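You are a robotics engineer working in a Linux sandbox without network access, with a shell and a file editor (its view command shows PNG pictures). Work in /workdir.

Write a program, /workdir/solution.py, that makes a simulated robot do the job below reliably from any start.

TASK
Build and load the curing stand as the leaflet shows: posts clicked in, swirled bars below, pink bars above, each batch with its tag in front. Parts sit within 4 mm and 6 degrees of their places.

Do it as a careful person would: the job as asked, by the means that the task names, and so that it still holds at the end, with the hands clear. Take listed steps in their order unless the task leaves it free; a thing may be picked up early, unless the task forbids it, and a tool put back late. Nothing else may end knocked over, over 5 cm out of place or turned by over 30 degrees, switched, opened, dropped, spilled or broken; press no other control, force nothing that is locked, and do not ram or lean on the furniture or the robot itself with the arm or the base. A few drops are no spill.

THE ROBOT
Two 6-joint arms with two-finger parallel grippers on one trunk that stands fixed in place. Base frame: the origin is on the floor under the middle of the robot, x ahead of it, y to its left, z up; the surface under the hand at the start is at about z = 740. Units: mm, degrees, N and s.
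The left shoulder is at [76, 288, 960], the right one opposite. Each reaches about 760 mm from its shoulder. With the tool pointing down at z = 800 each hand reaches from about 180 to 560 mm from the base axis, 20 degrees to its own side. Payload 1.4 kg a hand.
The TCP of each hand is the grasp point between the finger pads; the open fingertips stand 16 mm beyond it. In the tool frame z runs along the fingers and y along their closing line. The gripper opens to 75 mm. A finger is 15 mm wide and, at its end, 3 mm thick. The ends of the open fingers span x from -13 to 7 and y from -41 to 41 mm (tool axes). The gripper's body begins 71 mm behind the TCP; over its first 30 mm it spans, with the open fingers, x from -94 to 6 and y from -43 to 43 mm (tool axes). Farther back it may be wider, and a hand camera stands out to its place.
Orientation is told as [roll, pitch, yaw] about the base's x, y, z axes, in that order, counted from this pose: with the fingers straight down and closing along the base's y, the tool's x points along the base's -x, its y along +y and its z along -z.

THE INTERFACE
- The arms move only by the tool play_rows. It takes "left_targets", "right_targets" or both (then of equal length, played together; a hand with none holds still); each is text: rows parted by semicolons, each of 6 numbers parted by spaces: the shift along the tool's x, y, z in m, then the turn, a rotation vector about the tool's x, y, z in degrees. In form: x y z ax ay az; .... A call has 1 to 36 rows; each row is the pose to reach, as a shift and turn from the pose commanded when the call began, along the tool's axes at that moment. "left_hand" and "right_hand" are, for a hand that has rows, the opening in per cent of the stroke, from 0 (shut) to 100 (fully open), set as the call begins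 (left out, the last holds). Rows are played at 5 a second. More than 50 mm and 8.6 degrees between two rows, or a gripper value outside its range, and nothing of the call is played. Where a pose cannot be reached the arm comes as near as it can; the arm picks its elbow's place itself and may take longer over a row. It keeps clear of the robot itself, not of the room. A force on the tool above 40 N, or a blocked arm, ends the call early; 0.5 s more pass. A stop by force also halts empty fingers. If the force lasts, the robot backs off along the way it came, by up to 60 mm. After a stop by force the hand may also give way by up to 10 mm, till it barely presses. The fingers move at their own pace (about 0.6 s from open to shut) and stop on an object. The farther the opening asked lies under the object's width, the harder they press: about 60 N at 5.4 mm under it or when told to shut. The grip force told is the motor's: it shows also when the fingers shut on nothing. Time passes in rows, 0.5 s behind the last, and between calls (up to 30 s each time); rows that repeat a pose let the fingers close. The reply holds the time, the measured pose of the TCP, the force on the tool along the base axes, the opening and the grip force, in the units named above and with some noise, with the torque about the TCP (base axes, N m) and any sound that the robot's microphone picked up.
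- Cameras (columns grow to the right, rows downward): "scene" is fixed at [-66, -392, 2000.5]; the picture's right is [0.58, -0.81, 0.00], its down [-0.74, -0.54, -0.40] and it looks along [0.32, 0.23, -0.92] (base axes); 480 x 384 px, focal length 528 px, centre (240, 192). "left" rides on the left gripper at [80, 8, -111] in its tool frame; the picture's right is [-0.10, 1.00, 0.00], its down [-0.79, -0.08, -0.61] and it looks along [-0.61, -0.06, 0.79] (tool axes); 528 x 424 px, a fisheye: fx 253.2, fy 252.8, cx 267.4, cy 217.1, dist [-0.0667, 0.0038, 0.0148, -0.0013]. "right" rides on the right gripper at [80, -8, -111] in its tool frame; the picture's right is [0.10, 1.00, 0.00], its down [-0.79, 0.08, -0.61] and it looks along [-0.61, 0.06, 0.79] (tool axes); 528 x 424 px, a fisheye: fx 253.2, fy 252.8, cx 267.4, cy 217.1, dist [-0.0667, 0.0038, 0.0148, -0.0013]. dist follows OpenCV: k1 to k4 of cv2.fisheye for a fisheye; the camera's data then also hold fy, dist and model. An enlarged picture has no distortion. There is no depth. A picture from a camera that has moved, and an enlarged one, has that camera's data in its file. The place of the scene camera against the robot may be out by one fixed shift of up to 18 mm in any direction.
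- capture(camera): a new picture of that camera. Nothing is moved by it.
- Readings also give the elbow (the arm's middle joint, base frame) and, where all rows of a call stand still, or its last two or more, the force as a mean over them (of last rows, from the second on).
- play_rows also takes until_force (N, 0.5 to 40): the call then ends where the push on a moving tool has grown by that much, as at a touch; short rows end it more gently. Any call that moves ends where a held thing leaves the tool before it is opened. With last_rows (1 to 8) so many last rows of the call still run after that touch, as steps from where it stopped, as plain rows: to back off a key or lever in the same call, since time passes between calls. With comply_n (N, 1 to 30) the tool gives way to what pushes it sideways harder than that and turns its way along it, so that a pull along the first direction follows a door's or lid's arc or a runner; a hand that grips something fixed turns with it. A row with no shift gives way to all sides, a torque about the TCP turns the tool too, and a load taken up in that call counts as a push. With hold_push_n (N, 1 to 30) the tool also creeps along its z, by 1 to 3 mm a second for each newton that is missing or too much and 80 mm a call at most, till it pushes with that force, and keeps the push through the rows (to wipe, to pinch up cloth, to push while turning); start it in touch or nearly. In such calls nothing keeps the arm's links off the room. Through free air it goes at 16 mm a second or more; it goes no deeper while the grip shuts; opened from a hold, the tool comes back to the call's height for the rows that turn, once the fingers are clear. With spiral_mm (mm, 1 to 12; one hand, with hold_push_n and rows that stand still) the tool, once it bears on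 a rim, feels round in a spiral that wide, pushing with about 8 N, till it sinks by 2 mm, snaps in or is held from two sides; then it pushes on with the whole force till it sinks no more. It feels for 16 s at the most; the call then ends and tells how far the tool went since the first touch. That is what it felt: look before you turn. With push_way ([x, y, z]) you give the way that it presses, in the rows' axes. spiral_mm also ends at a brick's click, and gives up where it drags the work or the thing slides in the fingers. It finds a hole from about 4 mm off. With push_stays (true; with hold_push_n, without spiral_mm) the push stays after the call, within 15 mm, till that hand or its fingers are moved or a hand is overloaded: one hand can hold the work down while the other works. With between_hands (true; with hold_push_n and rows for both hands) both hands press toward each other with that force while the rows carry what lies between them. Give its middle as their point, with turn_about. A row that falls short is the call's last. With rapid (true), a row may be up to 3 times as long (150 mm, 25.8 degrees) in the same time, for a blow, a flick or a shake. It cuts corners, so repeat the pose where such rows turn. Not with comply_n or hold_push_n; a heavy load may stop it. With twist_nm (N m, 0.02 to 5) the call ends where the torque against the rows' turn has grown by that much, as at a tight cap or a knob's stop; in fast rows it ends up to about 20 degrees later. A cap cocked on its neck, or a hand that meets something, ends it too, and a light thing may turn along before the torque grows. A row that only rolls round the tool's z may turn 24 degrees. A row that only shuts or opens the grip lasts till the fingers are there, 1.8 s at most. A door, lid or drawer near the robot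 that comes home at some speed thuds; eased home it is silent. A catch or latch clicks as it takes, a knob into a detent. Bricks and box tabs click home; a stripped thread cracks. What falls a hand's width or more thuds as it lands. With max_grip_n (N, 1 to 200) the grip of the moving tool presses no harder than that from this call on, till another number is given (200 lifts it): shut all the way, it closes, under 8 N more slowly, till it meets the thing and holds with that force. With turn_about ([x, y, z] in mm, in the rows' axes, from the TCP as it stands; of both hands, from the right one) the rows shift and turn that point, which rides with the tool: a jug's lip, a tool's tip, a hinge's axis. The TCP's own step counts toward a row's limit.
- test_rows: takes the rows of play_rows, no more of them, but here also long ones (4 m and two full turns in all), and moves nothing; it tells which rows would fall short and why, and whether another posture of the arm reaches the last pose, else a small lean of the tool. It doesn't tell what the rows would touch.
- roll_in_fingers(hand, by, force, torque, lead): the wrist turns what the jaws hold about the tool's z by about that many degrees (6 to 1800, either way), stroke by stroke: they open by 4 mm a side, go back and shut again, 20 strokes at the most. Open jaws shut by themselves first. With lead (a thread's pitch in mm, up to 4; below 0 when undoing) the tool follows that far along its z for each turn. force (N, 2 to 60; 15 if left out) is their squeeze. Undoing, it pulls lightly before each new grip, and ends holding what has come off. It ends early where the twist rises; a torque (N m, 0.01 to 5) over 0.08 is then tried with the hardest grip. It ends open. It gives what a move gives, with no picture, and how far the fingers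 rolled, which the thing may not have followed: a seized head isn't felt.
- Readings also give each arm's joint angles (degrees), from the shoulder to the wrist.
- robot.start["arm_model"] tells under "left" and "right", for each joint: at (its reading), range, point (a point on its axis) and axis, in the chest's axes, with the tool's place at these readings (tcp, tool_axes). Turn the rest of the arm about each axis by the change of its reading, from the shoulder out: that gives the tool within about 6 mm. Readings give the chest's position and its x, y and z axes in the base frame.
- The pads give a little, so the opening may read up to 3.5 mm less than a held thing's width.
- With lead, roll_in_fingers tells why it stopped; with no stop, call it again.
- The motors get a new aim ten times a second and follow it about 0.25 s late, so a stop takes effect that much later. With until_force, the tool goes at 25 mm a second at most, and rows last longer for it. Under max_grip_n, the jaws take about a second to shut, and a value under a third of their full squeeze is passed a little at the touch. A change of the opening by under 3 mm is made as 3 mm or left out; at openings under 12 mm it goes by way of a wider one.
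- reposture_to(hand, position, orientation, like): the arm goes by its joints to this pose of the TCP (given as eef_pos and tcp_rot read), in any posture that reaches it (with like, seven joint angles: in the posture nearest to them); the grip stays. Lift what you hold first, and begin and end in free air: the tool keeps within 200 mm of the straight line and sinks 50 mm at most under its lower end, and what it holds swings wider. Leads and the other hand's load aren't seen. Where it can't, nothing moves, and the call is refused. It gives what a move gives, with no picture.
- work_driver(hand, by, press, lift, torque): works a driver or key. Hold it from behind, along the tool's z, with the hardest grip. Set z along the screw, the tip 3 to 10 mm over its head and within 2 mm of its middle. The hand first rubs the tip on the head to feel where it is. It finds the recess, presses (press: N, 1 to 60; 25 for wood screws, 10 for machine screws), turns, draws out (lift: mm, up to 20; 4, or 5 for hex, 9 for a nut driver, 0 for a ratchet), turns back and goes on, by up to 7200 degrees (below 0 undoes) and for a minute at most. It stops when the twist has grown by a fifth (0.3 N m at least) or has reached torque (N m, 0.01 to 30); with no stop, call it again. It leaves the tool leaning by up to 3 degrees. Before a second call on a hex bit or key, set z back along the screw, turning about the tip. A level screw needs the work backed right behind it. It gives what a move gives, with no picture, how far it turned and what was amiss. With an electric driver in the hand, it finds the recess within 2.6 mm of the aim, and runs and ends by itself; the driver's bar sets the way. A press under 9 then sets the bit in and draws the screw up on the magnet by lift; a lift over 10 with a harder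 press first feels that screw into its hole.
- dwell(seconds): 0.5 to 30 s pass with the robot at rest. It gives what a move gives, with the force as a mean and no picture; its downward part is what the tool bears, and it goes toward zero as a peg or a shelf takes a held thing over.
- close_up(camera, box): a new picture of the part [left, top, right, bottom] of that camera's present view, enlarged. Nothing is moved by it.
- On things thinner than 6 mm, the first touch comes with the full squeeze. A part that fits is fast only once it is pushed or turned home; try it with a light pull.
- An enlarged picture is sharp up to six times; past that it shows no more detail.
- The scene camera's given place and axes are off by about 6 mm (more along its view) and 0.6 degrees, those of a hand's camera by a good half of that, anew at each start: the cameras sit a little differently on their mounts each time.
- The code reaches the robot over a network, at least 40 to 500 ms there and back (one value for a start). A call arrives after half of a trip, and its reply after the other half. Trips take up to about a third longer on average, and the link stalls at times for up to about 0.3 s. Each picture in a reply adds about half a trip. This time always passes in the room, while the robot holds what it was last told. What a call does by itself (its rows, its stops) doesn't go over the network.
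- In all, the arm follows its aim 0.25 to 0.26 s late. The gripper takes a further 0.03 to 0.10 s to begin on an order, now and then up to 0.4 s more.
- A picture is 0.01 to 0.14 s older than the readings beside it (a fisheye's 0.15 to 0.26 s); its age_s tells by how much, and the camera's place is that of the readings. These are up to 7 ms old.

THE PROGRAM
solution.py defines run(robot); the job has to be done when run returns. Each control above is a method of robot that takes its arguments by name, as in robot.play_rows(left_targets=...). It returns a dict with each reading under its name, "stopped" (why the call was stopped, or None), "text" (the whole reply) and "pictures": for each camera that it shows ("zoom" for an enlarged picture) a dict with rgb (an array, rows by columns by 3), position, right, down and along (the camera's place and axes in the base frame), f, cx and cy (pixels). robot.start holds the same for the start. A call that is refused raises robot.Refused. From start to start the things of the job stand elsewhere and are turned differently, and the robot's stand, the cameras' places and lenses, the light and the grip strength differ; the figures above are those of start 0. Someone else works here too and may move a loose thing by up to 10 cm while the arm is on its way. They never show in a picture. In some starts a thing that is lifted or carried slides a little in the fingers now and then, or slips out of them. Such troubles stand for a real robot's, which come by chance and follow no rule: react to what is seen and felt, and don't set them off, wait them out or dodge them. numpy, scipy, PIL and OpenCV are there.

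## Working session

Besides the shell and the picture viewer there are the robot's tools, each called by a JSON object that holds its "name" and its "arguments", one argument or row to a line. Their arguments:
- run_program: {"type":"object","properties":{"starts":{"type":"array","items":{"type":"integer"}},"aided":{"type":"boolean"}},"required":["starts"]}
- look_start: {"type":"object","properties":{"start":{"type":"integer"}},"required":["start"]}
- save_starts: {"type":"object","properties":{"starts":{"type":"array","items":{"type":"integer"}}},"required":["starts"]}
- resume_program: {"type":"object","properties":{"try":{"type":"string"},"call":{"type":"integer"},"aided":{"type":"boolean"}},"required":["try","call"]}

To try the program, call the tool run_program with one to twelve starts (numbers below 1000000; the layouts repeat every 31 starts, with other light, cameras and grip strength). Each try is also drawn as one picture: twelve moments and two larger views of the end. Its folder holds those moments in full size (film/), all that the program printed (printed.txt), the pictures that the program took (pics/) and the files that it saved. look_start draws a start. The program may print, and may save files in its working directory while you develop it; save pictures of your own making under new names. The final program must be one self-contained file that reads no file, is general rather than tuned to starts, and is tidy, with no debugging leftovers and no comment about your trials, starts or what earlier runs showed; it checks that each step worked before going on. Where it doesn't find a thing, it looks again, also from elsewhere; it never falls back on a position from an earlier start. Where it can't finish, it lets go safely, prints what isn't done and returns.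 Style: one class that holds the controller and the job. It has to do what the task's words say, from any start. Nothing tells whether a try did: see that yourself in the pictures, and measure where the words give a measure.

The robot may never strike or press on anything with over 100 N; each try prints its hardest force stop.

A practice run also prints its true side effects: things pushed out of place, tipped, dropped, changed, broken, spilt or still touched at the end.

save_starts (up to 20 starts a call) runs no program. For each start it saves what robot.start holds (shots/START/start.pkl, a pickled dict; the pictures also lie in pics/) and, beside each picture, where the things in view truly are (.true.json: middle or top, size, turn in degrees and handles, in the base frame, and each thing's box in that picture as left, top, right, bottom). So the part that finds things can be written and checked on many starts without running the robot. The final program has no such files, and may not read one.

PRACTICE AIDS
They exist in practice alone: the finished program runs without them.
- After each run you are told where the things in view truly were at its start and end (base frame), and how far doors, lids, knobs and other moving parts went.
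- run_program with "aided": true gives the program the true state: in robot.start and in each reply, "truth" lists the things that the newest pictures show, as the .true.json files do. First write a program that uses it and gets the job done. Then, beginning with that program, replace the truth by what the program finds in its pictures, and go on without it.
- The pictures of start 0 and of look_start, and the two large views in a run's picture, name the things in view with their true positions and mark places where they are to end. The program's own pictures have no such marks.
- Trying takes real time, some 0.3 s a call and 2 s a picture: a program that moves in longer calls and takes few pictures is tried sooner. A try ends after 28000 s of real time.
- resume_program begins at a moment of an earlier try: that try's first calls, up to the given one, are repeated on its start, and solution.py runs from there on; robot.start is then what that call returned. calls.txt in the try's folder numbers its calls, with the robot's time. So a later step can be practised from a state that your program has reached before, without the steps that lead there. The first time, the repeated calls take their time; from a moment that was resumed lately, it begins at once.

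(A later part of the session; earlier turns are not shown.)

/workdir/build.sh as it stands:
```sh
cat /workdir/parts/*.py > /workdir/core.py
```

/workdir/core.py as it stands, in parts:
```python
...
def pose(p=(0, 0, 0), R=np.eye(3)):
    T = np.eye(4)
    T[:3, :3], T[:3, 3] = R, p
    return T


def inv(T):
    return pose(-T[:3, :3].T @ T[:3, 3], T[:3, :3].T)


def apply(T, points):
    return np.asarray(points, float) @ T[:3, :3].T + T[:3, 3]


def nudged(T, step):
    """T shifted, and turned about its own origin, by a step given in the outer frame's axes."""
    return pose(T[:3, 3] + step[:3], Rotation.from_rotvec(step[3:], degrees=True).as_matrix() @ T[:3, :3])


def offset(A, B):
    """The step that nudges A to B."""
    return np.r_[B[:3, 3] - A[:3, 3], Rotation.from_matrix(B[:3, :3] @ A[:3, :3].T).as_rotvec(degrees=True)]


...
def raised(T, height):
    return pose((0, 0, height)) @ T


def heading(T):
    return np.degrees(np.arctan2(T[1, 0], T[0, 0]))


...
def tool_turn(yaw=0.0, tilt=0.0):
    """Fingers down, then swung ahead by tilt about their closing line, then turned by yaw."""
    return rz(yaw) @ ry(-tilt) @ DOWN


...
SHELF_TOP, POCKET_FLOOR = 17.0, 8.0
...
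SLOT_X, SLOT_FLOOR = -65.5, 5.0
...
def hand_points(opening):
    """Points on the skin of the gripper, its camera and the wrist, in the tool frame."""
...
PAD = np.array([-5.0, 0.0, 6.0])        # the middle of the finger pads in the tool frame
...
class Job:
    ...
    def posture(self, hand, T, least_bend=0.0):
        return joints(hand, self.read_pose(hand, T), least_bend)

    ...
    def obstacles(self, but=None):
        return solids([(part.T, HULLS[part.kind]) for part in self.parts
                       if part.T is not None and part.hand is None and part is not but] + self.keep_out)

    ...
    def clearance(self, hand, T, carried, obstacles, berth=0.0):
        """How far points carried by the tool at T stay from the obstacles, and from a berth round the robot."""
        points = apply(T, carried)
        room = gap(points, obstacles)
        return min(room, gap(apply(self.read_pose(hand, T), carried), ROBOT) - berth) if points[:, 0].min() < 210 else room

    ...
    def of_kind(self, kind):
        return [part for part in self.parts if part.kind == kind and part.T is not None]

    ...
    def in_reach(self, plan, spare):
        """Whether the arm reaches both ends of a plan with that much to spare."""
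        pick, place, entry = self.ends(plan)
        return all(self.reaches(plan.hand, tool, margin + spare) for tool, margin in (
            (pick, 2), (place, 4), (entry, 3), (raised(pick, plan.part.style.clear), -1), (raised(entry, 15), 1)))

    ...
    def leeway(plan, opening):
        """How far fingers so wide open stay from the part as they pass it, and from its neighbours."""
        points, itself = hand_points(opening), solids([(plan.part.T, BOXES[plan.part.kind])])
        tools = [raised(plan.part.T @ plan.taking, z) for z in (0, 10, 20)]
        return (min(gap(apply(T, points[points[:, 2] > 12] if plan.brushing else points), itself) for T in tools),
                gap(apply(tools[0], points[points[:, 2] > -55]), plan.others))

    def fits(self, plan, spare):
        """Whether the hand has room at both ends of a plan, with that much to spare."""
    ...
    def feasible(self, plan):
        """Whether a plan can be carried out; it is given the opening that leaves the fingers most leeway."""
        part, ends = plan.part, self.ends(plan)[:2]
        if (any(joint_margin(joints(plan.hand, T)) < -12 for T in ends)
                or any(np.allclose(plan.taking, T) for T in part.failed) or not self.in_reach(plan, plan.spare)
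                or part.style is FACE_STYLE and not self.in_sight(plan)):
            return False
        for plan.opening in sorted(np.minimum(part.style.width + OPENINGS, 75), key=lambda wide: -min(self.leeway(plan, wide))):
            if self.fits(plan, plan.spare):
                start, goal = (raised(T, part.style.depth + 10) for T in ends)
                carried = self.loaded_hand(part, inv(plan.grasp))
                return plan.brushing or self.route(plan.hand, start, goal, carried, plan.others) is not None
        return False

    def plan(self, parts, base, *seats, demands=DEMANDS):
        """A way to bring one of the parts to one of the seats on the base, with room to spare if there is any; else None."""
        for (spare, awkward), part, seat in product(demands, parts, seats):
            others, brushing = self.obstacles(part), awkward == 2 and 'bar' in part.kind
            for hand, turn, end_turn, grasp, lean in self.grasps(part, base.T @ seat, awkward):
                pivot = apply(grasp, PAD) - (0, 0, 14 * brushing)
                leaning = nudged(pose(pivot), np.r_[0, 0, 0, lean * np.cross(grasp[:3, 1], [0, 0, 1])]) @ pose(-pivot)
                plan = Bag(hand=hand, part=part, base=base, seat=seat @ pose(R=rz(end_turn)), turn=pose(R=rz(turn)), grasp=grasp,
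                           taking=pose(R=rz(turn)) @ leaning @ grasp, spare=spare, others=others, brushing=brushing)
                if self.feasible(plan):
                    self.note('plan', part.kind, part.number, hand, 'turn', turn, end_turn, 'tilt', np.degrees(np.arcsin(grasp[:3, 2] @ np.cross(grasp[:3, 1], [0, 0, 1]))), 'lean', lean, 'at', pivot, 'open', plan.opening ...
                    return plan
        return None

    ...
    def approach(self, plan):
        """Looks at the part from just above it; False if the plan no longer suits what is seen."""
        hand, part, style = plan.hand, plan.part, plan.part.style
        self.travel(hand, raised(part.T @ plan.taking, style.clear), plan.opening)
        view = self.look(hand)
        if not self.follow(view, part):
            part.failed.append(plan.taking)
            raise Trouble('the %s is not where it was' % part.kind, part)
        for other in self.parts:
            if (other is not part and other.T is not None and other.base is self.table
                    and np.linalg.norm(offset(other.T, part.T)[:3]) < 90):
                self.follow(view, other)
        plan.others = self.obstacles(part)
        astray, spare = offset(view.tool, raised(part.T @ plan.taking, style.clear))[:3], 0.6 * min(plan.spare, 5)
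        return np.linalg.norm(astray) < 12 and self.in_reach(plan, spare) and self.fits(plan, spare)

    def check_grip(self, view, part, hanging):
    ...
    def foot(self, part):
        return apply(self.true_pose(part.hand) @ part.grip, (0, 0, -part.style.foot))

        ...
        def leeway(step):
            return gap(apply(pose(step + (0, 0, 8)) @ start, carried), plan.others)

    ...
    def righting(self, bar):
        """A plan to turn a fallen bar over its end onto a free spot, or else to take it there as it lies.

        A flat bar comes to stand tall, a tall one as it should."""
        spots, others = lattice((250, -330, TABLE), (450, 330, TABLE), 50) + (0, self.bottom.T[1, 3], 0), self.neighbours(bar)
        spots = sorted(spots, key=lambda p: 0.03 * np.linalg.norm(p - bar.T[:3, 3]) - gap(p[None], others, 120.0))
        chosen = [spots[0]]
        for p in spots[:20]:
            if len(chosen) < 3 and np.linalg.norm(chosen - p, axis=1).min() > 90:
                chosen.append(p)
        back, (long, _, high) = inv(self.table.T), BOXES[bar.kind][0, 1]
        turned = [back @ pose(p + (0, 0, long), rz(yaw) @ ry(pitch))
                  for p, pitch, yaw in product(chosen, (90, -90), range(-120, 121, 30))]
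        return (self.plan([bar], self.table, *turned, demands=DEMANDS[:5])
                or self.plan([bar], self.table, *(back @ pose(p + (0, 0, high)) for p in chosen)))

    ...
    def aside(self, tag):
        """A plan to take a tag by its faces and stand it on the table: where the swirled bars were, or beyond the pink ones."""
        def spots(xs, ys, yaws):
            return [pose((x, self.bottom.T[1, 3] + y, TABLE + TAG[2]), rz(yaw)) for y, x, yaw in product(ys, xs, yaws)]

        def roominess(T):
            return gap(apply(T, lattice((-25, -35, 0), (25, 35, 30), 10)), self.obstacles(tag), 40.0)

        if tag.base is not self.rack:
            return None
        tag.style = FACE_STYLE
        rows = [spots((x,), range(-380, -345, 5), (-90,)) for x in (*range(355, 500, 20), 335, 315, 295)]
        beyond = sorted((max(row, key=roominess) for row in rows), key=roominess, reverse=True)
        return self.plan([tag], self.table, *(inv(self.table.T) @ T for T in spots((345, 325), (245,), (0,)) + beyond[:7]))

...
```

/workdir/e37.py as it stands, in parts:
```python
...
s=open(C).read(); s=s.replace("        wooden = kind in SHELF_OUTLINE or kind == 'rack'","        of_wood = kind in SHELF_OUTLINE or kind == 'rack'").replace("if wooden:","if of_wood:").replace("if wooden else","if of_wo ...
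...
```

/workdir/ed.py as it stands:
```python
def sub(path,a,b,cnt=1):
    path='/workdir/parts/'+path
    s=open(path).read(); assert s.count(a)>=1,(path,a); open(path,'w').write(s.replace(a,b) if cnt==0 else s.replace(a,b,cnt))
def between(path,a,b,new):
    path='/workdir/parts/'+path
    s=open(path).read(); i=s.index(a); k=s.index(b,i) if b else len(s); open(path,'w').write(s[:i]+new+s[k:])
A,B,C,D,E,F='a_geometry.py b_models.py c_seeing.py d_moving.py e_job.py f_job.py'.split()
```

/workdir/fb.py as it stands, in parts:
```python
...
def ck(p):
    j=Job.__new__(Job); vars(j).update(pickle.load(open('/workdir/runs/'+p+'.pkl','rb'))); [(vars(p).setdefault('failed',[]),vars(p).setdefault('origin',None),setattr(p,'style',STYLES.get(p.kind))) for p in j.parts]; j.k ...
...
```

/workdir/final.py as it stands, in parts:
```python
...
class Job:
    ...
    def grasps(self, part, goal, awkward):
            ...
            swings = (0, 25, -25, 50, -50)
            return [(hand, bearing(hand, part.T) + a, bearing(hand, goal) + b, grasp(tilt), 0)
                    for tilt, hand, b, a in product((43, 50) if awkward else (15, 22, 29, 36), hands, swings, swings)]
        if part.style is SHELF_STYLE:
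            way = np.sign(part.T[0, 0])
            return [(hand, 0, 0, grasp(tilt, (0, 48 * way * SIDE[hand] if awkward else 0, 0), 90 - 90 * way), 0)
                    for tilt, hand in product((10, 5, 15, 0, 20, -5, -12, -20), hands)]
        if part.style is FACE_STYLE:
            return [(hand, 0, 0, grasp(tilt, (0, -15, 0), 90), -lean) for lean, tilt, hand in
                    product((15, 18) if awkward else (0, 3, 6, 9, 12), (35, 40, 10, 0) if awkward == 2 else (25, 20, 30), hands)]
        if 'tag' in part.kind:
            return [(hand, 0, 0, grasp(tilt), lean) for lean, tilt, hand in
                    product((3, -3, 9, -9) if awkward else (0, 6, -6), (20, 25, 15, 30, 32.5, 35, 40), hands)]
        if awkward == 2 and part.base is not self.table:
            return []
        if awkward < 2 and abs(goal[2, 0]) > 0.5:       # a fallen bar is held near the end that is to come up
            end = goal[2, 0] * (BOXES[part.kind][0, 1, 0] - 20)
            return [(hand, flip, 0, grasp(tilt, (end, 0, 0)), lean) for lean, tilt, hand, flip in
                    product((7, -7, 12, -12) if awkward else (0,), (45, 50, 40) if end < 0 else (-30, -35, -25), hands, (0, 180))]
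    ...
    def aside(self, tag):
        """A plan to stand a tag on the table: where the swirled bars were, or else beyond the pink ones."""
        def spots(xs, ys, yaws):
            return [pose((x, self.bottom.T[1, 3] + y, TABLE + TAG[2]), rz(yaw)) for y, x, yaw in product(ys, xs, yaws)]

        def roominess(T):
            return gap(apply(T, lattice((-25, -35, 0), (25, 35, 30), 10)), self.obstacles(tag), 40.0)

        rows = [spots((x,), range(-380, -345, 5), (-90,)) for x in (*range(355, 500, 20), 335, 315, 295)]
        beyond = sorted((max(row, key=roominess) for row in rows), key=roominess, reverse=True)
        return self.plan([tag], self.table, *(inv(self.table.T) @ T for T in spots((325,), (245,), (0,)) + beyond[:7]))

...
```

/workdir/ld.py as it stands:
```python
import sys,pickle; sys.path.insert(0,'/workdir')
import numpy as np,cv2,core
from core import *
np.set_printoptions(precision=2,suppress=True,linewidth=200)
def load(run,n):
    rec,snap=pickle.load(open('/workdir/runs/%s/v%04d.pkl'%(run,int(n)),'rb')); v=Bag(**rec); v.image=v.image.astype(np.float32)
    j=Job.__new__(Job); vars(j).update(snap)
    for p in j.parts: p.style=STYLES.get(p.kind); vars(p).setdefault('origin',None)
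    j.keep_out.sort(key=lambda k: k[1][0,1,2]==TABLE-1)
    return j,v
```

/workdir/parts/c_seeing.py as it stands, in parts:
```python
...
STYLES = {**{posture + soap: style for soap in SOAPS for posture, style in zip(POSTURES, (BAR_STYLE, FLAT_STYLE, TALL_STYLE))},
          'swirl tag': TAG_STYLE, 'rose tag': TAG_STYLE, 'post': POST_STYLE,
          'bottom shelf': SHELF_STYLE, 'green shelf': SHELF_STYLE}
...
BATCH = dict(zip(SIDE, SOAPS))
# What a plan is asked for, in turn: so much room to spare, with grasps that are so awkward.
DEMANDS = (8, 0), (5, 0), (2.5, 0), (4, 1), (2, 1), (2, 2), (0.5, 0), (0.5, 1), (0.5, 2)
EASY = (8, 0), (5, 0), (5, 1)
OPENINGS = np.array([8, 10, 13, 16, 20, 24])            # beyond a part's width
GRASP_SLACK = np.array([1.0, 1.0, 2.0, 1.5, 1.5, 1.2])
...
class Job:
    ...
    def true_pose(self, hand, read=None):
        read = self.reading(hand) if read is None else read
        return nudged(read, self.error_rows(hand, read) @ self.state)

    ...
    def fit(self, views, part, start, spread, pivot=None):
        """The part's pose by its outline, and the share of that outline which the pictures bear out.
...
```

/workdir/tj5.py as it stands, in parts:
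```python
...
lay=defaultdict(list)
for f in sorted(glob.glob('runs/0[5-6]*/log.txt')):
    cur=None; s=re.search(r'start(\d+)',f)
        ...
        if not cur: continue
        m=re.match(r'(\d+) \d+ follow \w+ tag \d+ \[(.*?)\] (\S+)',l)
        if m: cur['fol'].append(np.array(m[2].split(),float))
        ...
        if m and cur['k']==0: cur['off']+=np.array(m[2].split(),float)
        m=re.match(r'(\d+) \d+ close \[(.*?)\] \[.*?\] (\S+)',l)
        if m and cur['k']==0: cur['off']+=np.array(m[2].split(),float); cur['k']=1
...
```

```bash
cd /workdir && cat > t201d.py <<'E'
from fb import *
import glob
for run in ('066_start201','058_start170','058_start174'):
    j=ck(sorted(glob.glob('runs/%s/ck*_swirl_tag.pkl'%run))[0][5:-4]); tag=j.of_kind('swirl tag')[0]; hand='left'
    print(run,tag.T[:3,3],heading(tag.T)); others=j.obstacles(tag)
    def grasp(tilt,shift=(0,0,0),yaw=0):
        R=tool_turn(yaw,tilt); return pose(np.array([0,0,13])+shift-R@PAD,R)
    def row(g,lean,op):
        pivot=apply(g,PAD); L=nudged(pose(pivot),np.r_[0,0,0,lean*np.cross(g[:3,1],[0,0,1])])@pose(-pivot)
        pl=Bag(hand=hand,part=tag,taking=L@g,others=others,brushing=False); T=tag.T@pl.taking
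        return 'J%.0f/%.0f r%.0f l%.1f'%(j.posture(hand,raised(T,34))[2],j.posture(hand,T)[2],j.clearance(hand,T,hand_points(op),others),j.leeway(pl,op)[0])
    for tilt in (25,35,45,55):
        print(' face',tilt,' | '.join(row(grasp(tilt,(0,15,0),-90),l,23) for l in (12,15,18,22)))
    for tilt in (30,35,40,45):
        print(' edge',tilt,' | '.join(row(grasp(tilt),l,60) for l in (0,-3,-6,-9,-12)))
    for yaw in (-10,-20):
      for tilt in (30,35,40):
        print(' edge yaw',yaw,tilt,' | '.join(row(grasp(tilt,yaw=yaw),l,60) for l in (0,-3,-6,-9,-12)))
E
python3 t201d.py
```

```text
066_start201 [609.25  45.16 764.05] -7.488728032304018
 face 25 J14/14 r3 l7.0 | J14/29 r3 l6.2 | J39/43 r2 l5.4 | J52/55 r2 l4.3
 face 35 J14/14 r3 l6.9 | J32/37 r2 l6.1 | J44/48 r2 l5.2 | J56/58 r1 l4.1
 face 45 J14/22 r3 l6.9 | J36/39 r2 l6.0 | J46/48 r2 l5.2 | J56/58 r1 l4.0
 face 55 J14/18 r3 l6.9 | J35/37 r2 l6.1 | J45/46 r2 l5.3 | J55/55 r1 l4.1
 edge 30 J28/34 r-2 l5.0 | J33/39 r1 l4.3 | J38/42 r2 l3.4 | J41/45 r1 l2.5 | J45/48 r-1 l1.7
 edge 35 J49/52 r-2 l5.0 | J51/54 r-1 l4.2 | J54/56 r0 l3.4 | J56/59 r0 l2.5 | J58/60 r-1 l1.5
 edge 40 J61/63 r-5 l5.0 | J63/65 r-4 l4.2 | J65/67 r-2 l3.4 | J67/68 r-1 l2.5 | J68/70 r-1 l1.5
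 edge 45 J71/72 r-5 l5.0 | J72/73 r-4 l4.2 | J74/75 r-4 l3.4 | J75/76 r-3 l2.5 | J77/78 r-3 l1.5
 edge yaw -10 30 J33/38 r-3 l4.9 | J35/40 r-0 l4.4 | J37/41 r2 l3.6 | J38/42 r1 l2.7 | J40/44 r-1 l1.7
 edge yaw -10 35 J52/54 r-3 l4.8 | J53/55 r1 l4.2 | J54/56 r2 l3.3 | J55/57 r0 l2.4 | J56/58 r-1 l1.5
 edge yaw -10 40 J64/66 r-3 l4.4 | J65/66 r1 l3.9 | J65/67 r2 l3.1 | J66/68 r0 l2.4 | J67/68 r-1 l2.3
 edge yaw -20 30 J34/39 r-4 l5.1 | J33/38 r-2 l5.3 | J32/37 r1 l5.2 | J31/36 r1 l4.9 | J29/35 r-1 l4.3
 edge yaw -20 35 J52/55 r-5 l5.2 | J52/54 r-1 l5.4 | J51/54 r2 l5.2 | J51/53 r0 l4.6 | J50/53 r-1 l3.9
 edge yaw -20 40 J64/66 r2 l4.7 | J64/66 r2 l5.1 | J64/65 r2 l4.8 | J63/65 r0 l4.2 | J63/64 r-1 l3.5
058_start170 [609.97  43.96 764.1 ] -7.608586091355779
 face 25 J14/14 r3 l7.0 | J14/19 r3 l6.2 | J35/40 r2 l5.4 | J50/53 r2 l4.3
 face 35 J14/14 r3 l6.9 | J25/33 r2 l6.1 | J41/45 r2 l5.2 | J54/56 r1 l4.1
 face 45 J14/14 r3 l6.9 | J31/36 r2 l6.0 | J44/46 r2 l5.2 | J55/57 r1 l4.0
 face 55 J14/14 r3 l6.9 | J31/34 r2 l6.1 | J43/44 r2 l5.3 | J53/54 r1 l4.1
 edge 30 J14/29 r-2 l5.0 | J27/35 r1 l4.3 | J33/39 r2 l3.4 | J38/42 r1 l2.5 | J42/45 r-1 l1.7
 edge 35 J46/49 r-2 l5.0 | J49/52 r-1 l4.2 | J52/55 r0 l3.4 | J54/57 r0 l2.5 | J56/59 r-1 l1.5
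 edge 40 J59/62 r-5 l5.0 | J61/63 r-4 l4.2 | J63/65 r-3 l3.4 | J65/67 r-2 l2.5 | J67/69 r-1 l1.5
 edge 45 J69/71 r-6 l5.0 | J71/72 r-5 l4.2 | J73/74 r-4 l3.4 | J74/75 r-4 l2.5 | J76/77 r-3 l1.5
 edge yaw -10 30 J26/34 r-3 l4.9 | J29/36 r-0 l4.4 | J32/38 r2 l3.6 | J34/39 r1 l2.7 | J36/40 r-1 l1.7
 edge yaw -10 35 J49/52 r-3 l4.8 | J50/53 r1 l4.2 | J52/54 r2 l3.3 | J53/55 r0 l2.4 | J54/56 r-1 l1.5
 edge yaw -10 40 J62/64 r-3 l4.4 | J63/65 r1 l3.9 | J64/66 r2 l3.1 | J65/66 r0 l2.4 | J65/67 r-1 l2.3
 edge yaw -20 30 J27/34 r-4 l5.1 | J26/34 r-2 l5.3 | J24/32 r1 l5.2 | J21/31 r1 l4.9 | J17/30 r-1 l4.3
 edge yaw -20 35 J50/53 r-5 l5.2 | J49/52 r-1 l5.4 | J49/52 r2 l5.2 | J48/51 r0 l4.6 | J48/51 r-1 l3.9
 edge yaw -20 40 J63/65 r2 l4.7 | J62/64 r2 l5.1 | J62/64 r2 l4.8 | J62/63 r0 l4.2 | J61/63 r-1 l3.5
058_start174 [585.14  44.08 764.09] -1.9271746367274643
 face 25 J44/48 r3 l7.0 | J53/56 r3 l6.2 | J60/63 r2 l5.4 | J68/70 r2 l4.3
 face 35 J53/56 r3 l6.9 | J60/62 r2 l6.1 | J66/68 r2 l5.2 | J73/75 r1 l4.1
 face 45 J59/61 r3 l6.9 | J65/66 r2 l6.0 | J70/71 r2 l5.2 | J76/77 r1 l4.0
 face 55 J62/63 r3 l6.9 | J67/68 r2 l6.1 | J72/73 r2 l5.3 | J77/78 r1 l4.1
 edge 30 J47/50 r-2 l5.0 | J50/54 r1 l4.3 | J54/57 r2 l3.4 | J57/60 r1 l2.5 | J60/62 r-1 l1.7
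 edge 35 J59/62 r-2 l5.0 | J62/64 r-2 l4.2 | J65/67 r-2 l3.4 | J67/69 r-2 l2.5 | J70/71 r-3 l1.5
 edge 40 J69/71 r-10 l5.0 | J71/73 r-9 l4.2 | J73/75 r-8 l3.4 | J75/77 r-9 l2.5 | J77/79 r-10 l1.5
 edge 45 J77/78 r-10 l5.0 | J79/80 r-10 l4.2 | J81/82 r-9 l3.4 | J83/84 r-9 l2.5 | J84/85 r-10 l1.5
 edge yaw -10 30 J50/54 r-3 l4.9 | J53/56 r-0 l4.4 | J55/57 r2 l3.6 | J56/59 r1 l2.7 | J58/61 r-1 l1.7
 edge yaw -10 35 J63/65 r-3 l4.8 | J64/66 r-1 l4.2 | J66/68 r0 l3.3 | J67/69 r0 l2.4 | J69/71 r-1 l1.5
 edge yaw -10 40 J72/74 r-8 l4.4 | J74/75 r-7 l3.9 | J75/77 r-6 l3.1 | J76/78 r-5 l2.4 | J77/79 r-4 l2.3
 edge yaw -20 30 J52/55 r-4 l5.1 | J53/56 r-2 l5.3 | J53/56 r1 l5.2 | J54/57 r1 l4.9 | J54/57 r-1 l4.3
 edge yaw -20 35 J64/67 r-5 l5.2 | J65/67 r-1 l5.4 | J65/67 r2 l5.2 | J66/68 r0 l4.6 | J66/68 r-1 l3.9
 edge yaw -20 40 J74/76 r2 l4.7 | J74/76 r2 l5.1 | J75/76 r2 l4.8 | J75/77 r0 l4.2 | J75/77 r-1 l3.5
```

```bash
cd /workdir && cp parts_bak15/*.py parts/ && grep -n "spare\|DEMANDS" parts/*.py | grep -v "self.note" && cat > e41.py <<'E'
from ed import *
sub(F,'''            return [(hand, 0, 0, grasp(tilt, (0, -15, 0), 90), -lean) for lean, tilt, hand in
                    product((15, 18) if awkward else (0, 3, 6, 9, 12), (35, 40, 10, 0) if awkward == 2 else (25, 20, 30), hands)]
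''','''            end, tilts = np.sign(part.seat[1, 3]), (40, 45, 10, 0) if awkward == 2 else (25, 20, 30, 35)
            return [(hand, 0, 0, grasp(tilt, (0, 15 * end, 0), -90 * end), lean * end)
                    for lean, tilt, hand in product((15, 18) if awkward else (0, 3, 6, 9, 12), tilts, hands)]
''')
sub(F,'spots((325,), (245,), (0,))','spots((345, 325), (245,), (0,))')
between(C,'# What a plan is asked for','OPENINGS =','''# What a plan is asked for, in turn: so much reach and so much room to spare, with grasps that are so awkward.
DEMANDS = ((8, 8, 0), (5, 5, 0), (5, 2.5, 0), (4, 4, 1), (6, 2, 0), (6, 2, 1), (2.5, 2.5, 0), (2, 2, 1), (2, 2, 2),
           (0.5, 0.5, 0), (0.5, 0.5, 1), (0.5, 0.5, 2))
''')
sub(F,'for (spare, awkward), part, seat in','for (reach, spare, awkward), part, seat in')
sub(F,'grasp, spare=spare, others=others, brushing=brushing)','grasp, reach=reach, spare=spare, others=others, brushing=brushing)')
sub(F,'not self.in_reach(plan, plan.spare)','not self.in_reach(plan, plan.reach)')
sub(F,'demands=DEMANDS[:5])','demands=DEMANDS[:8])')
sub(F,'''        astray, spare = offset(view.tool, raised(part.T @ plan.taking, style.clear))[:3], 0.6 * min(plan.spare, 5)
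        return np.linalg.norm(astray) < 12 and self.in_reach(plan, spare) and self.fits(plan, spare)
''','''        astray = np.linalg.norm(offset(view.tool, raised(part.T @ plan.taking, style.clear))[:3])
        return astray < 12 and self.in_reach(plan, 0.6 * min(plan.reach, 5)) and self.fits(plan, 0.6 * min(plan.spare, 5))
''')
E
python3 e41.py && sh build.sh && sed -i 's/j.slotting/j.plan/' dry6.py && (python3 dry6.py 0 > v/d0.txt 2>&1 & python3 dry6.py 1 > v/d1.txt 2>&1; wait); sort -n v/d0.txt v/d1.txt
```

```text
parts/c_seeing.py:51:# What a plan is asked for, in turn: so much room to spare, with grasps that are so awkward.
parts/c_seeing.py:52:DEMANDS = (8, 0), (5, 0), (2.5, 0), (4, 1), (2, 1), (2, 2), (0.5, 0), (0.5, 1), (0.5, 2)
parts/f_job.py:45:    def in_reach(self, plan, spare):
parts/f_job.py:46:        """Whether the arm reaches both ends of a plan with that much to spare."""
parts/f_job.py:48:        return all(self.reaches(plan.hand, tool, margin + spare) for tool, margin in (
parts/f_job.py:66:    def fits(self, plan, spare):
parts/f_job.py:67:        """Whether the hand has room at both ends of a plan, with that much to spare."""
parts/f_job.py:69:        openings, berth = (plan.opening, style.width + 8, style.width), max(spare - style.room, 0)
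parts/f_job.py:72:        return (self.leeway(plan, plan.opening)[0] >= min(2.2 + spare / 3, 3.8, style.room)
parts/f_job.py:73:                and all(room >= min(spare, style.room) for room in rooms))
parts/f_job.py:78:        return all(gap(np.linspace(apply(T, (0, y, -10)), eye, 30), plan.others) > plan.spare + 2 for y in (-20, 20))
parts/f_job.py:84:                or any(np.allclose(plan.taking, T) for T in part.failed) or not self.in_reach(plan, plan.spare)
parts/f_job.py:88:            if self.fits(plan, plan.spare):
parts/f_job.py:94:    def plan(self, parts, base, *seats, demands=DEMANDS):
parts/f_job.py:95:        """A way to bring one of the parts to one of the seats on the base, with room to spare if there is any; else None."""
parts/f_job.py:96:        for (spare, awkward), part, seat in product(demands, parts, seats):
parts/f_job.py:102:                           taking=pose(R=rz(turn)) @ leaning @ grasp, spare=spare, others=others, brushing=brushing)
parts/f_job.py:143:        astray, spare = offset(view.tool, raised(part.T @ plan.taking, style.clear))[:3], 0.6 * min(plan.spare, 5)
parts/f_job.py:144:        return np.linalg.norm(astray) < 12 and self.in_reach(plan, spare) and self.fits(plan, spare)
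parts/f_job.py:504:        return (self.plan([bar], self.table, *turned, demands=DEMANDS[:5])
0 058_start186 (1s) Sl t25 l-6 s8 J58/66 | Rr t25 l0 s5 J77/83 @345,245 | Rr t20 l0 s8 J62/113
0 058_start186 (1s) Sl t25 l-6 s8 J58/66 | Rr t25 l0 s5 J77/83 @345,245 | Rr t20 l0 s8 J62/113
1 058_start187 (1s) Sl t20 l-6 s8 J67/101 | Rr t30 l-3 s5 J42/147 @375,-370 | Rr t20 l0 s8 J119/68
2 061_start188 (1s) Sl t20 l-6 s8 J77/95 | Rr t30 l0 s5 J69/52 @345,245 | Rl t20 l0 s8 J135/83
3 064_start189 (1s) Sl t25 l-6 s8 J56/84 | Rr t30 l-6 s5 J40/52 @345,245 | Rl t20 l0 s8 J136/65
4 064_start190 (1s) Sl t20 l-6 s8 J81/118 | Rr t25 l0 s5 J46/146 @355,-370 | Rr t20 l0 s8 J123/57
5 064_start191 (1s) Sl t20 l-6 s8 J64/76 | Rr t25 l0 s5 J69/67 @345,245 | Rl t20 l0 s8 J130/63
6 064_start192 (1s) Sl t20 l-6 s8 J74/112 | Rr t25 l0 s5 J39/122 @455,-370 | Rr t20 l0 s8 J94/56
7 051_start162 (1s) Sl t20 l-6 s8 J60/78 | Rr t25 l0 s5 J72/69 @345,245 | Rl t20 l0 s8 J130/65
9 049_start133 (1s) Sl t40 l-3 s4 J65/69 | Rr t25 l0 s5 J46/80 @345,245 | Rr t20 l0 s8 J59/100
10 058_start165 (1s) Sl t20 l-6 s8 J70/84 | Rr t25 l0 s5 J61/59 @345,245 | Rl t20 l0 s8 J132/71
11 058_start166 (1s) Sl t20 l-6 s8 J80/108 | Rr t25 l0 s5 J64/145 @355,-370 | Rr t20 l0 s8 J123/78
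12 058_start167 (1s) Sl t20 l-6 s8 J72/82 | Rr t25 l0 s5 J59/58 @345,245 | Rl t20 l0 s8 J133/70
13 058_start168 (1s) Sl t20 l-6 s8 J80/112 | Rr t25 l0 s5 J48/148 @355,-370 | Rr t20 l0 s8 J124/62
14 058_start169 (1s) Sl t20 l-6 s8 J72/114 | Rr t30 l0 s5 J46/152 @355,-370 | Rr t20 l0 s8 J123/59
15 051_start139 (2s) Sl t33 l-6 s2 J47/76 | Rr t25 l0 s5 J52/73 @345,245 | Rl t30 l0 s8 J139/60
15 058_start170 (2s) Sl t33 l-6 s2 J44/75 | Rr t25 l0 s5 J51/72 @345,245 | Rl t30 l0 s8 J139/58
15 066_start201 (2s) Sl t33 l-6 s2 J47/76 | Rr t25 l0 s5 J51/72 @345,245 | Rl t30 l0 s8 J139/60
16 058_start171 (1s) Sl t20 l-6 s8 J83/114 | Rr t25 l0 s5 J60/148 @355,-370 | Rr t20 l0 s8 J125/64
17 058_start172 (1s) Sl t20 l-6 s8 J65/94 | Rr t35 l0 s5 J54/49 @325,245 | Rl t20 l0 s8 J142/82
18 058_start173 (1s) Sl t20 l-6 s8 J57/76 | Rr t25 l0 s5 J71/64 @345,245 | Rl t20 l0 s8 J131/63
19 058_start174 (2s) Sl t30 l-6 s2 J54/76 | Rr t25 l0 s5 J42/65 @345,245 | Rl t25 l0 s8 J135/56
20 064_start82 (1s) Sl t20 l-6 s8 J75/100 | Rr t25 l-6 s5 J45/146 @355,-370 | Rr t20 l0 s8 J124/72
21 061_start21 (1s) Sl t20 l-6 s8 J77/104 | Rr t25 l0 s5 J54/146 @355,-370 | Rr t20 l0 s8 J125/85
22 064_start53 (1s) Sl t20 l-6 s8 J78/109 | Rr t20 l0 s5 J61/128 @415,-370 | Rr t20 l0 s8 J110/79
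23 061_start23 (1s) Sl t20 l-6 s8 J65/107 | Rr t30 l-12 s2.5 J42/143 @395,-370 | Rr t30 l0 s8 J110/58
24 061_start24 (1s) Sl t20 l-6 s8 J83/95 | Rr t30 l0 s5 J73/51 @345,245 | Rl t20 l0 s8 J135/83
25 064_start25 (1s) Sl t20 l-6 s8 J69/99 | Rr t30 l-3 s5 J40/142 @395,-370 | Rr t20 l0 s8 J114/72
26 061_start26 (1s) Sl t20 l-6 s8 J74/79 | Rr t25 l0 s5 J66/61 @345,245 | Rl t20 l0 s8 J131/66
27 061_start27 (1s) Sl t20 l-6 s8 J62/94 | Rr t35 l-3 s5 J46/48 @325,245 | Rl t20 l0 s8 J143/82
28 061_start28 (2s) Sl t20 l-6 s8 J68/84 | Rr t25 l0 s5 J75/60 @345,245 | Rl t20 l0 s8 J132/72
29 064_start29 (1s) Sl t20 l-6 s8 J74/100 | Rr t30 l0 s5 J70/52 @325,245 | Rl t20 l0 s8 J141/89
30 061_start30 (1s) Sl t20 l-6 s8 J83/116 | Rr t25 l0 s5 J68/134 @415,-365 | Rr t20 l0 s8 J109/69
```

```bash
cd /workdir && cat > tfol.py <<'E'
from fb import *
import glob,re
np.set_printoptions(precision=1,suppress=True,linewidth=200)
S={'old':np.array([1.5,1.5,0.3,0.3,2,1.5]),'new':np.array([1.5,1.5,2,0.3,0.5,1.5]),'p':np.array([1.5,1.5,0.3,0.3,0.5,1.5])}
acc={}
for f in sorted(glob.glob('runs/0[5-6]*/log.txt'))[int(sys.argv[1])::2]:
    run=f[5:-8]
    if int(run[:3])<51: continue
    cur=None
    for l in open(f):
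        m=re.match(r'(\d+) \d+ plan (\w+ tag) \d+ (\w+) turn .*? tilt (\S+) lean (\S+) at (\[.*?\]) open (\d+)',l)
        if m: cur=dict(n=int(m[1]),kind=m[2],hand=m[3]) if int(m[7])>50 else None
        if not cur: continue
        m=re.match(r'(\d+) \d+ follow \w+ tag',l)
        if m: cur['look']=int(m[1])
        m=re.match(r'(\d+) \d+ at grasp \[(.*?)\]',l)
        if m: cur['miss']=np.array(m[2].split(),float)
        m=re.match(r'(\d+) \d+ close ',l)
        if m:
            try:
                j0=ck('%s/ck%04d_%s'%(run,cur['n'],cur['kind'].replace(' ','_'))); seat=j0.of_kind(cur['kind'])[0].seat
                j,v=load(run,cur['look']); tag=j.of_kind(cur['kind'])[0]; T_old=tag.T; plan=j.task
                tool=nudged(T_old@plan.taking,cur['miss']); v.tool=j.true_pose(v.hand,v.read)
                start=tag.base.T@seat
                j2,c=load(run,int(m[1])); tag2=j2.of_kind(cur['kind'])[0]; pad=apply(c.tool,PAD)
            except Exception as e: cur=None; continue
            out=[]
            for k,sp in S.items():
                T,sup=j.fit([v],tag,start,sp)
                step=offset(inv(plan.taking)@plan.turn,inv(tool)@T@plan.turn)*[1,0,1,0,1,0]
                g=c.tool@nudged(inv(plan.grasp),step)
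                A,s1=j2.fit([c],tag2,c.partT,np.array([0.03,.3,.3,1.5,1,1.5]),pad) 
                B,s2=j2.fit([c],tag2,c.partT,np.array([4,.5,4,1.5,3,1.5]),pad)
                d=inv(g)@B; dx=apply(d,(0,0,13))[0]; dz=d[2,3]
                acc.setdefault((cur['kind'],cur['hand'],k),[]).append((dx,dz,sup,s1,s2))
                out.append('%s %.2f dx %.1f dz %.1f'%(k,sup,dx,dz))
            if cur['kind']=='rose tag': print(run,cur['hand'][0],' | '.join(out),'sup %.2f %.2f'%(s1,s2))
            cur=None
pickle.dump(acc,open('v/acc%s.pkl'%sys.argv[1],'wb'))
E
(python3 tfol.py 0 > v/d0.txt 2>&1 & python3 tfol.py 1 > v/d1.txt 2>&1; wait); sort -k2,2 v/d0.txt v/d1.txt | cut -c1-150; python3 - <<'E'
import pickle,numpy as np
a,b=(pickle.load(open('/workdir/v/acc%d.pkl'%i,'rb')) for i in (0,1))
np.set_printoptions(precision=2,suppress=True)
for k in sorted(set(a)|set(b)):
    x=np.array(a.get(k,[])+b.get(k,[])); print(k,len(x),'median',np.median(x,0),'sd',1.48*np.median(np.abs(x-np.median(x,0)),0)[:2])
E
```

```text
051_start134 l old 1.00 dx 0.5 dz 3.0 | new 1.00 dx 2.1 dz 1.4 | p 1.00 dx 0.7 dz 2.9 sup 0.87 0.88
051_start136 l old 1.00 dx -0.8 dz 1.4 | new 1.00 dx 0.8 dz -0.2 | p 1.00 dx -0.7 dz 1.3 sup 0.84 0.88
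051_start142 l old 1.00 dx -0.7 dz 1.4 | new 1.00 dx 0.7 dz -0.1 | p 1.00 dx -0.6 dz 1.4 sup 0.94 0.96
051_start157 l old 1.00 dx -1.4 dz 1.9 | new 1.00 dx 0.5 dz 0.1 | p 1.00 dx -1.1 dz 1.8 sup 0.83 0.90
051_start160 l old 1.00 dx -0.2 dz 1.4 | new 0.99 dx 1.3 dz -0.1 | p 0.99 dx -0.0 dz 1.4 sup 0.92 0.94
051_start162 l old 0.99 dx -1.5 dz 2.3 | new 1.00 dx 0.8 dz 0.2 | p 0.99 dx -1.3 dz 2.2 sup 0.80 0.87
058_start167 l old 1.00 dx -0.5 dz 2.5 | new 1.00 dx 1.6 dz 0.4 | p 1.00 dx -0.2 dz 2.4 sup 0.86 0.90
058_start173 l old 1.00 dx -0.5 dz 0.8 | new 1.00 dx 1.0 dz -0.6 | p 1.00 dx -0.4 dz 0.8 sup 0.92 0.94
058_start174 l old 1.00 dx -0.7 dz 0.6 | new 1.00 dx 0.8 dz -0.8 | p 1.00 dx -0.6 dz 0.6 sup 0.85 0.88
061_start188 l old 1.00 dx -0.6 dz 1.6 | new 1.00 dx 0.6 dz 0.5 | p 1.00 dx -0.4 dz 1.5 sup 0.88 0.93
061_start24 l old 1.00 dx -0.6 dz 1.9 | new 1.00 dx 0.9 dz 0.4 | p 1.00 dx -0.5 dz 1.9 sup 0.87 0.90
061_start26 l old 1.00 dx -0.9 dz 2.1 | new 1.00 dx 0.7 dz 0.5 | p 1.00 dx -0.7 dz 2.1 sup 0.86 0.90
061_start28 l old 1.00 dx -1.4 dz 1.0 | new 1.00 dx 0.1 dz -0.3 | p 1.00 dx -1.2 dz 1.0 sup 0.87 0.93
064_start158 l old 1.00 dx -0.3 dz 2.1 | new 1.00 dx 1.2 dz 0.5 | p 1.00 dx -0.1 dz 2.0 sup 0.87 0.88
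064_start189 l old 1.00 dx 0.1 dz 3.5 | new 1.00 dx 1.8 dz 1.9 | p 1.00 dx 0.3 dz 3.5 sup 0.81 0.81
064_start191 l old 1.00 dx -0.4 dz 1.8 | new 1.00 dx 0.9 dz 0.6 | p 1.00 dx -0.2 dz 1.7 sup 0.94 0.95
064_start29 l old 1.00 dx -0.5 dz 1.2 | new 1.00 dx 1.1 dz -0.2 | p 1.00 dx -0.3 dz 1.2 sup 0.91 0.94
051_start155 r old 1.00 dx -0.4 dz 3.8 | new 1.00 dx 1.4 dz 2.0 | p 1.00 dx -0.2 dz 3.8 sup 0.82 0.81
051_start156 r old 0.95 dx -1.1 dz 0.4 | new 0.95 dx -0.8 dz 0.1 | p 0.95 dx -1.1 dz 0.4 sup 0.86 0.90
051_start158 r old 0.98 dx -0.4 dz -1.1 | new 0.98 dx -1.0 dz -0.6 | p 0.98 dx -0.6 dz -1.0 sup 0.67 0.67
051_start159 r old 0.99 dx -1.7 dz 0.3 | new 0.99 dx -0.8 dz -0.7 | p 0.99 dx -1.8 dz 0.3 sup 0.88 0.95
051_start161 r old 0.98 dx -1.1 dz 0.1 | new 0.98 dx -0.8 dz -0.3 | p 0.98 dx -1.2 dz 0.2 sup 0.84 0.92
052_start133 r old 0.98 dx -0.4 dz 7.7 | new 1.00 dx 2.8 dz 5.0 | p 0.98 dx 0.1 dz 7.6 sup 0.90 0.91
053_start139 r old 0.95 dx -0.8 dz 1.1 | new 1.00 dx 2.4 dz -2.0 | p 0.99 dx -0.4 dz 1.0 sup 0.89 0.93
055_start16 r old 0.96 dx 0.3 dz -3.5 | new 0.96 dx 0.9 dz -4.1 | p 0.96 dx 0.4 dz -3.5 sup 0.91 0.92
058_start166 r old 0.98 dx -2.0 dz -1.7 | new 0.99 dx -0.6 dz -3.2 | p 0.98 dx -2.0 dz -1.7 sup 0.82 0.91
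058_start168 r old 1.00 dx 0.8 dz 0.6 | new 1.00 dx 1.6 dz -0.2 | p 1.00 dx 0.8 dz 0.6 sup 0.87 0.91
058_start169 r old 0.98 dx -1.0 dz 0.5 | new 0.98 dx 0.2 dz -0.6 | p 0.98 dx -0.9 dz 0.5 sup 0.88 0.95
058_start171 r old 0.97 dx -1.6 dz 2.0 | new 0.97 dx -0.7 dz 1.2 | p 0.97 dx -1.5 dz 1.9 sup 0.84 0.91
058_start172 r old 0.98 dx -0.7 dz 0.3 | new 0.98 dx -0.6 dz 0.2 | p 0.98 dx -0.8 dz 0.3 sup 0.90 0.94
058_start186 r old 1.00 dx -0.4 dz 2.2 | new 1.00 dx 1.2 dz 0.5 | p 1.00 dx -0.2 dz 2.1 sup 0.90 0.94
058_start187 r old 0.93 dx -0.8 dz 0.5 | new 0.93 dx -0.0 dz -0.3 | p 0.93 dx -0.8 dz 0.5 sup 0.85 0.91
061_start21 r old 0.96 dx -2.9 dz -0.8 | new 0.97 dx -1.7 dz -2.1 | p 0.96 dx -3.0 dz -0.8 sup 0.81 0.92
061_start23 r old 0.95 dx -2.2 dz 1.6 | new 0.96 dx -0.3 dz 0.4 | p 0.95 dx -1.9 dz 1.6 sup 0.80 0.92
061_start27 r old 0.97 dx -1.8 dz 1.5 | new 0.97 dx -0.3 dz 0.1 | p 0.97 dx -1.8 dz 1.5 sup 0.84 0.94
061_start30 r old 0.96 dx -1.7 dz 0.3 | new 0.94 dx -1.0 dz -0.5 | p 0.96 dx -1.7 dz 0.3 sup 0.81 0.90
064_start190 r old 0.98 dx -1.7 dz 1.4 | new 0.98 dx -0.4 dz -0.0 | p 0.98 dx -1.7 dz 1.4 sup 0.80 0.93
064_start192 r old 0.99 dx -0.7 dz 0.2 | new 0.99 dx -0.7 dz 0.1 | p 0.99 dx -0.8 dz 0.2 sup 0.91 0.92
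064_start20 r old 0.94 dx -0.8 dz 0.3 | new 0.94 dx -0.5 dz -0.0 | p 0.94 dx -0.8 dz 0.3 sup 0.89 0.89
064_start22 r old 0.94 dx -2.1 dz 1.0 | new 0.94 dx -0.9 dz -0.1 | p 0.94 dx -2.1 dz 1.0 sup 0.79 0.86
064_start25 r old 0.95 dx -1.4 dz 2.3 | new 0.95 dx -0.5 dz 1.6 | p 0.95 dx -1.3 dz 2.3 sup 0.85 0.92
064_start51 r old 0.93 dx -1.2 dz -0.1 | new 0.93 dx -0.4 dz -0.9 | p 0.93 dx -1.2 dz -0.1 sup 0.87 0.92
064_start53 r old 0.91 dx -2.3 dz 1.2 | new 0.91 dx -0.6 dz -0.4 | p 0.91 dx -2.2 dz 1.2 sup 0.79 0.86
064_start82 r old 0.92 dx -0.7 dz 0.1 | new 0.92 dx -0.2 dz -0.5 | p 0.92 dx -0.7 dz 0.1 sup 0.91 0.93
066_start201 r old 1.00 dx -2.1 dz 8.2 | new 1.00 dx 1.2 dz 5.1 | p 1.00 dx -1.5 dz 8.1 sup 0.79 0.80
('rose tag', 'left', 'new') 17 median [0.86 0.16 1.   0.87 0.9 ] sd [0.3  0.57]
('rose tag', 'left', 'old') 17 median [-0.6   1.75  1.    0.87  0.9 ] sd [0.36 0.55]
('rose tag', 'left', 'p') 17 median [-0.44  1.72  1.    0.87  0.9 ] sd [0.36 0.55]
('rose tag', 'right', 'new') 28 median [-0.45 -0.16  0.97  0.85  0.92] sd [0.53 0.68]
('rose tag', 'right', 'old') 28 median [-1.1   0.52  0.97  0.85  0.92] sd [0.91 1.  ]
('rose tag', 'right', 'p') 28 median [-1.15  0.52  0.97  0.85  0.92] sd [0.85 0.99]
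('swirl tag', 'left', 'new') 45 median [ 0.06 -1.22  1.    0.92  0.97] sd [0.67 1.17]
('swirl tag', 'left', 'old') 45 median [-0.95 -0.57  1.    0.92  0.97] sd [0.75 0.84]
('swirl tag', 'left', 'p') 45 median [-0.96 -0.57  1.    0.92  0.97] sd [0.75 0.93]
('swirl tag', 'right', 'new') 1 median [ 3.15 -3.74  0.94  0.67  0.67] sd [0. 0.]
('swirl tag', 'right', 'old') 1 median [-0.06 -1.1   0.88  0.67  0.67] sd [0. 0.]
('swirl tag', 'right', 'p') 1 median [-0.14 -1.03  0.85  0.67  0.67] sd [0. 0.]
```

```bash
cd /workdir && cat > tfree.py <<'E'
from fb import *
import glob,re
np.set_printoptions(precision=1,suppress=True,linewidth=200)
acc=[]
for f in sorted(glob.glob('runs/0[4-6]*/log.txt'))[int(sys.argv[1])::2]:
    run=f[5:-8]
    if int(run[:3])<49: continue
    cur=None
    for l in open(f):
        m=re.match(r'(\d+) \d+ plan (.*?) \d+ (\w+) turn .*? tilt (\S+) lean (\S+) at (\[.*?\]) open (\d+)',l)
        if m: cur=dict(n=int(m[1]),kind=m[2],hand=m[3],k=0,tilt=float(m[4])) if int(m[7])>50 and 'tag' in m[2] else None
        if not cur: continue
        m=re.match(r'(\d+) \d+ close ',l)
        if m: cur['last']=int(m[1])
        m=re.match(r'(\d+) \d+ miss ',l)
        if m: cur['hover']=cur['last']
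        m=re.match(r'(\d+) \d+ in \[(.*?)\] seen \[(.*?)\]',l)
        if m:
            cur['k']+=1
            if cur['k']>12: continue
            seen=np.array(m[3].split(),float)
            try: j,c=load(run,int(m[1])); jh,ch=load(run,cur['hover'])
            except Exception: continue
            tag=j.of_kind(cur['kind'])[0]; tagh=jh.of_kind(cur['kind'])[0]
            mouth=c.under@pose((SLOT_X,0,SHELF_TOP)); row=[run,cur['kind'],cur['hand'],cur['k'],seen[2]]
            def at_mouth(T):
                M=inv(mouth)@T; foot=apply(M,(0,0,-18)); return foot[0]-min(foot[2],0)*M[0,2],foot[2]
            row+=[at_mouth(c.partT)]
            B,s=j.fit([c],tag,c.partT,np.array([2,.3,2,1.5,1.5,1.5]),apply(c.tool,PAD)); row+=[at_mouth(B)]
            Bh,sh=jh.fit([ch],tagh,ch.partT,np.array([2,.3,2,1.5,1.5,1.5]),apply(ch.tool,PAD))
            dx=apply(inv(ch.partT)@Bh,(0,0,13))[0]-apply(inv(c.tool@inv(ch.tool)@ch.partT)@c.partT,(0,0,13))[0]
            B2,s2=j.fit([c],tag,c.tool@inv(ch.tool)@Bh,np.array([.03,.3,.3,1.5,1,1.5]),apply(c.tool,PAD)); row+=[at_mouth(B2),sh]
            acc.append(row)
pickle.dump(acc,open('v/acc%s.pkl'%sys.argv[1],'wb'))
E
(python3 tfree.py 0 > v/d0.txt 2>&1 & python3 tfree.py 1 > v/d1.txt 2>&1; wait); cat v/d0.txt v/d1.txt | tail; python3 - <<'E'
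import pickle,numpy as np
a=sum((pickle.load(open('/workdir/v/acc%d.pkl'%i,'rb')) for i in (0,1)),[])
np.set_printoptions(precision=2,suppress=True,linewidth=200)
for kind,hand in (('swirl tag','left'),('rose tag','left'),('rose tag','right')):
  for name,sel in (('entered',lambda z:z<-3),('rim',lambda z:z>-1.5)):
    x=np.array([[*r[5],*r[6],*r[7]] for r in a if r[1]==kind and r[2]==hand and sel(r[4])])
    print(kind,hand,name,len(x),'median',np.median(x,0),'sd',1.48*np.median(np.abs(x-np.median(x,0)),0))
    if name=='rim': print('   x fixed',np.sort(x[:,0])[::max(len(x)//14,1)],'\n   x hover-free',np.sort(x[:,4])[::max(len(x)//14,1)])
    else: print('   x hover-free',np.sort(x[:,4])[::max(len(x)//14,1)])
E
```

```text
swirl tag left entered 55 median [-0.81 -4.45 -1.07 -4.09 -0.61 -3.9 ] sd [0.44 0.93 0.26 0.89 0.23 0.94]
   x hover-free [-2.7  -2.15 -1.09 -0.95 -0.85 -0.76 -0.74 -0.72 -0.68 -0.61 -0.56 -0.53 -0.51 -0.5  -0.45 -0.41 -0.38 -0.29  0.17]
swirl tag left rim 78 median [-0.65 -0.36 -0.64  0.26 -0.54  0.38] sd [1.8  1.   1.67 0.77 0.95 0.6 ]
   x fixed [-2.64 -1.88 -1.63 -1.34 -1.21 -1.03 -0.91 -0.75 -0.46  0.64  0.8   0.9   1.1   1.21  1.35  1.65] 
   x hover-free [-2.38 -1.25 -1.1  -0.98 -0.96 -0.83 -0.74 -0.7  -0.51 -0.    0.44  1.11  1.56  2.04  2.31  2.97]
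rose tag left entered 19 median [-0.71 -5.35 -0.98 -5.13 -0.52 -4.92] sd [0.4  1.22 0.18 1.2  0.19 1.34]
   x hover-free [-0.8  -0.74 -0.65 -0.61 -0.58 -0.58 -0.54 -0.53 -0.52 -0.52 -0.46 -0.45 -0.39 -0.38 -0.38 -0.35 -0.33 -0.27 -0.09]
rose tag left rim 3 median [0.89 2.23 2.29 1.05 2.22 1.1 ] sd [0.12 0.   0.08 0.07 0.15 0.  ]
   x fixed [0.8  0.89 1.03] 
   x hover-free [2.12 2.22 2.42]
rose tag right entered 33 median [-0.75 -4.74 -1.16 -4.54 -0.68 -4.28] sd [0.42 1.56 0.23 1.88 0.19 1.66]
   x hover-free [-1.36 -1.06 -1.02 -1.   -0.86 -0.74 -0.72 -0.71 -0.68 -0.62 -0.62 -0.6  -0.59 -0.44 -0.43 -0.3   0.01]
rose tag right rim 29 median [-1.07 -0.58 -1.33  0.37 -1.03  0.44] sd [0.94 0.83 1.27 0.81 0.39 0.6 ]
   x fixed [-2.62 -2.51 -1.73 -1.64 -1.51 -1.41 -1.23 -1.07 -0.87 -0.78 -0.26 -0.14  0.39  0.91  1.23] 
   x hover-free [-3.01 -2.16 -1.65 -1.29 -1.26 -1.19 -1.11 -1.03 -0.94 -0.9  -0.86 -0.38 -0.01  0.98  1.78]
```

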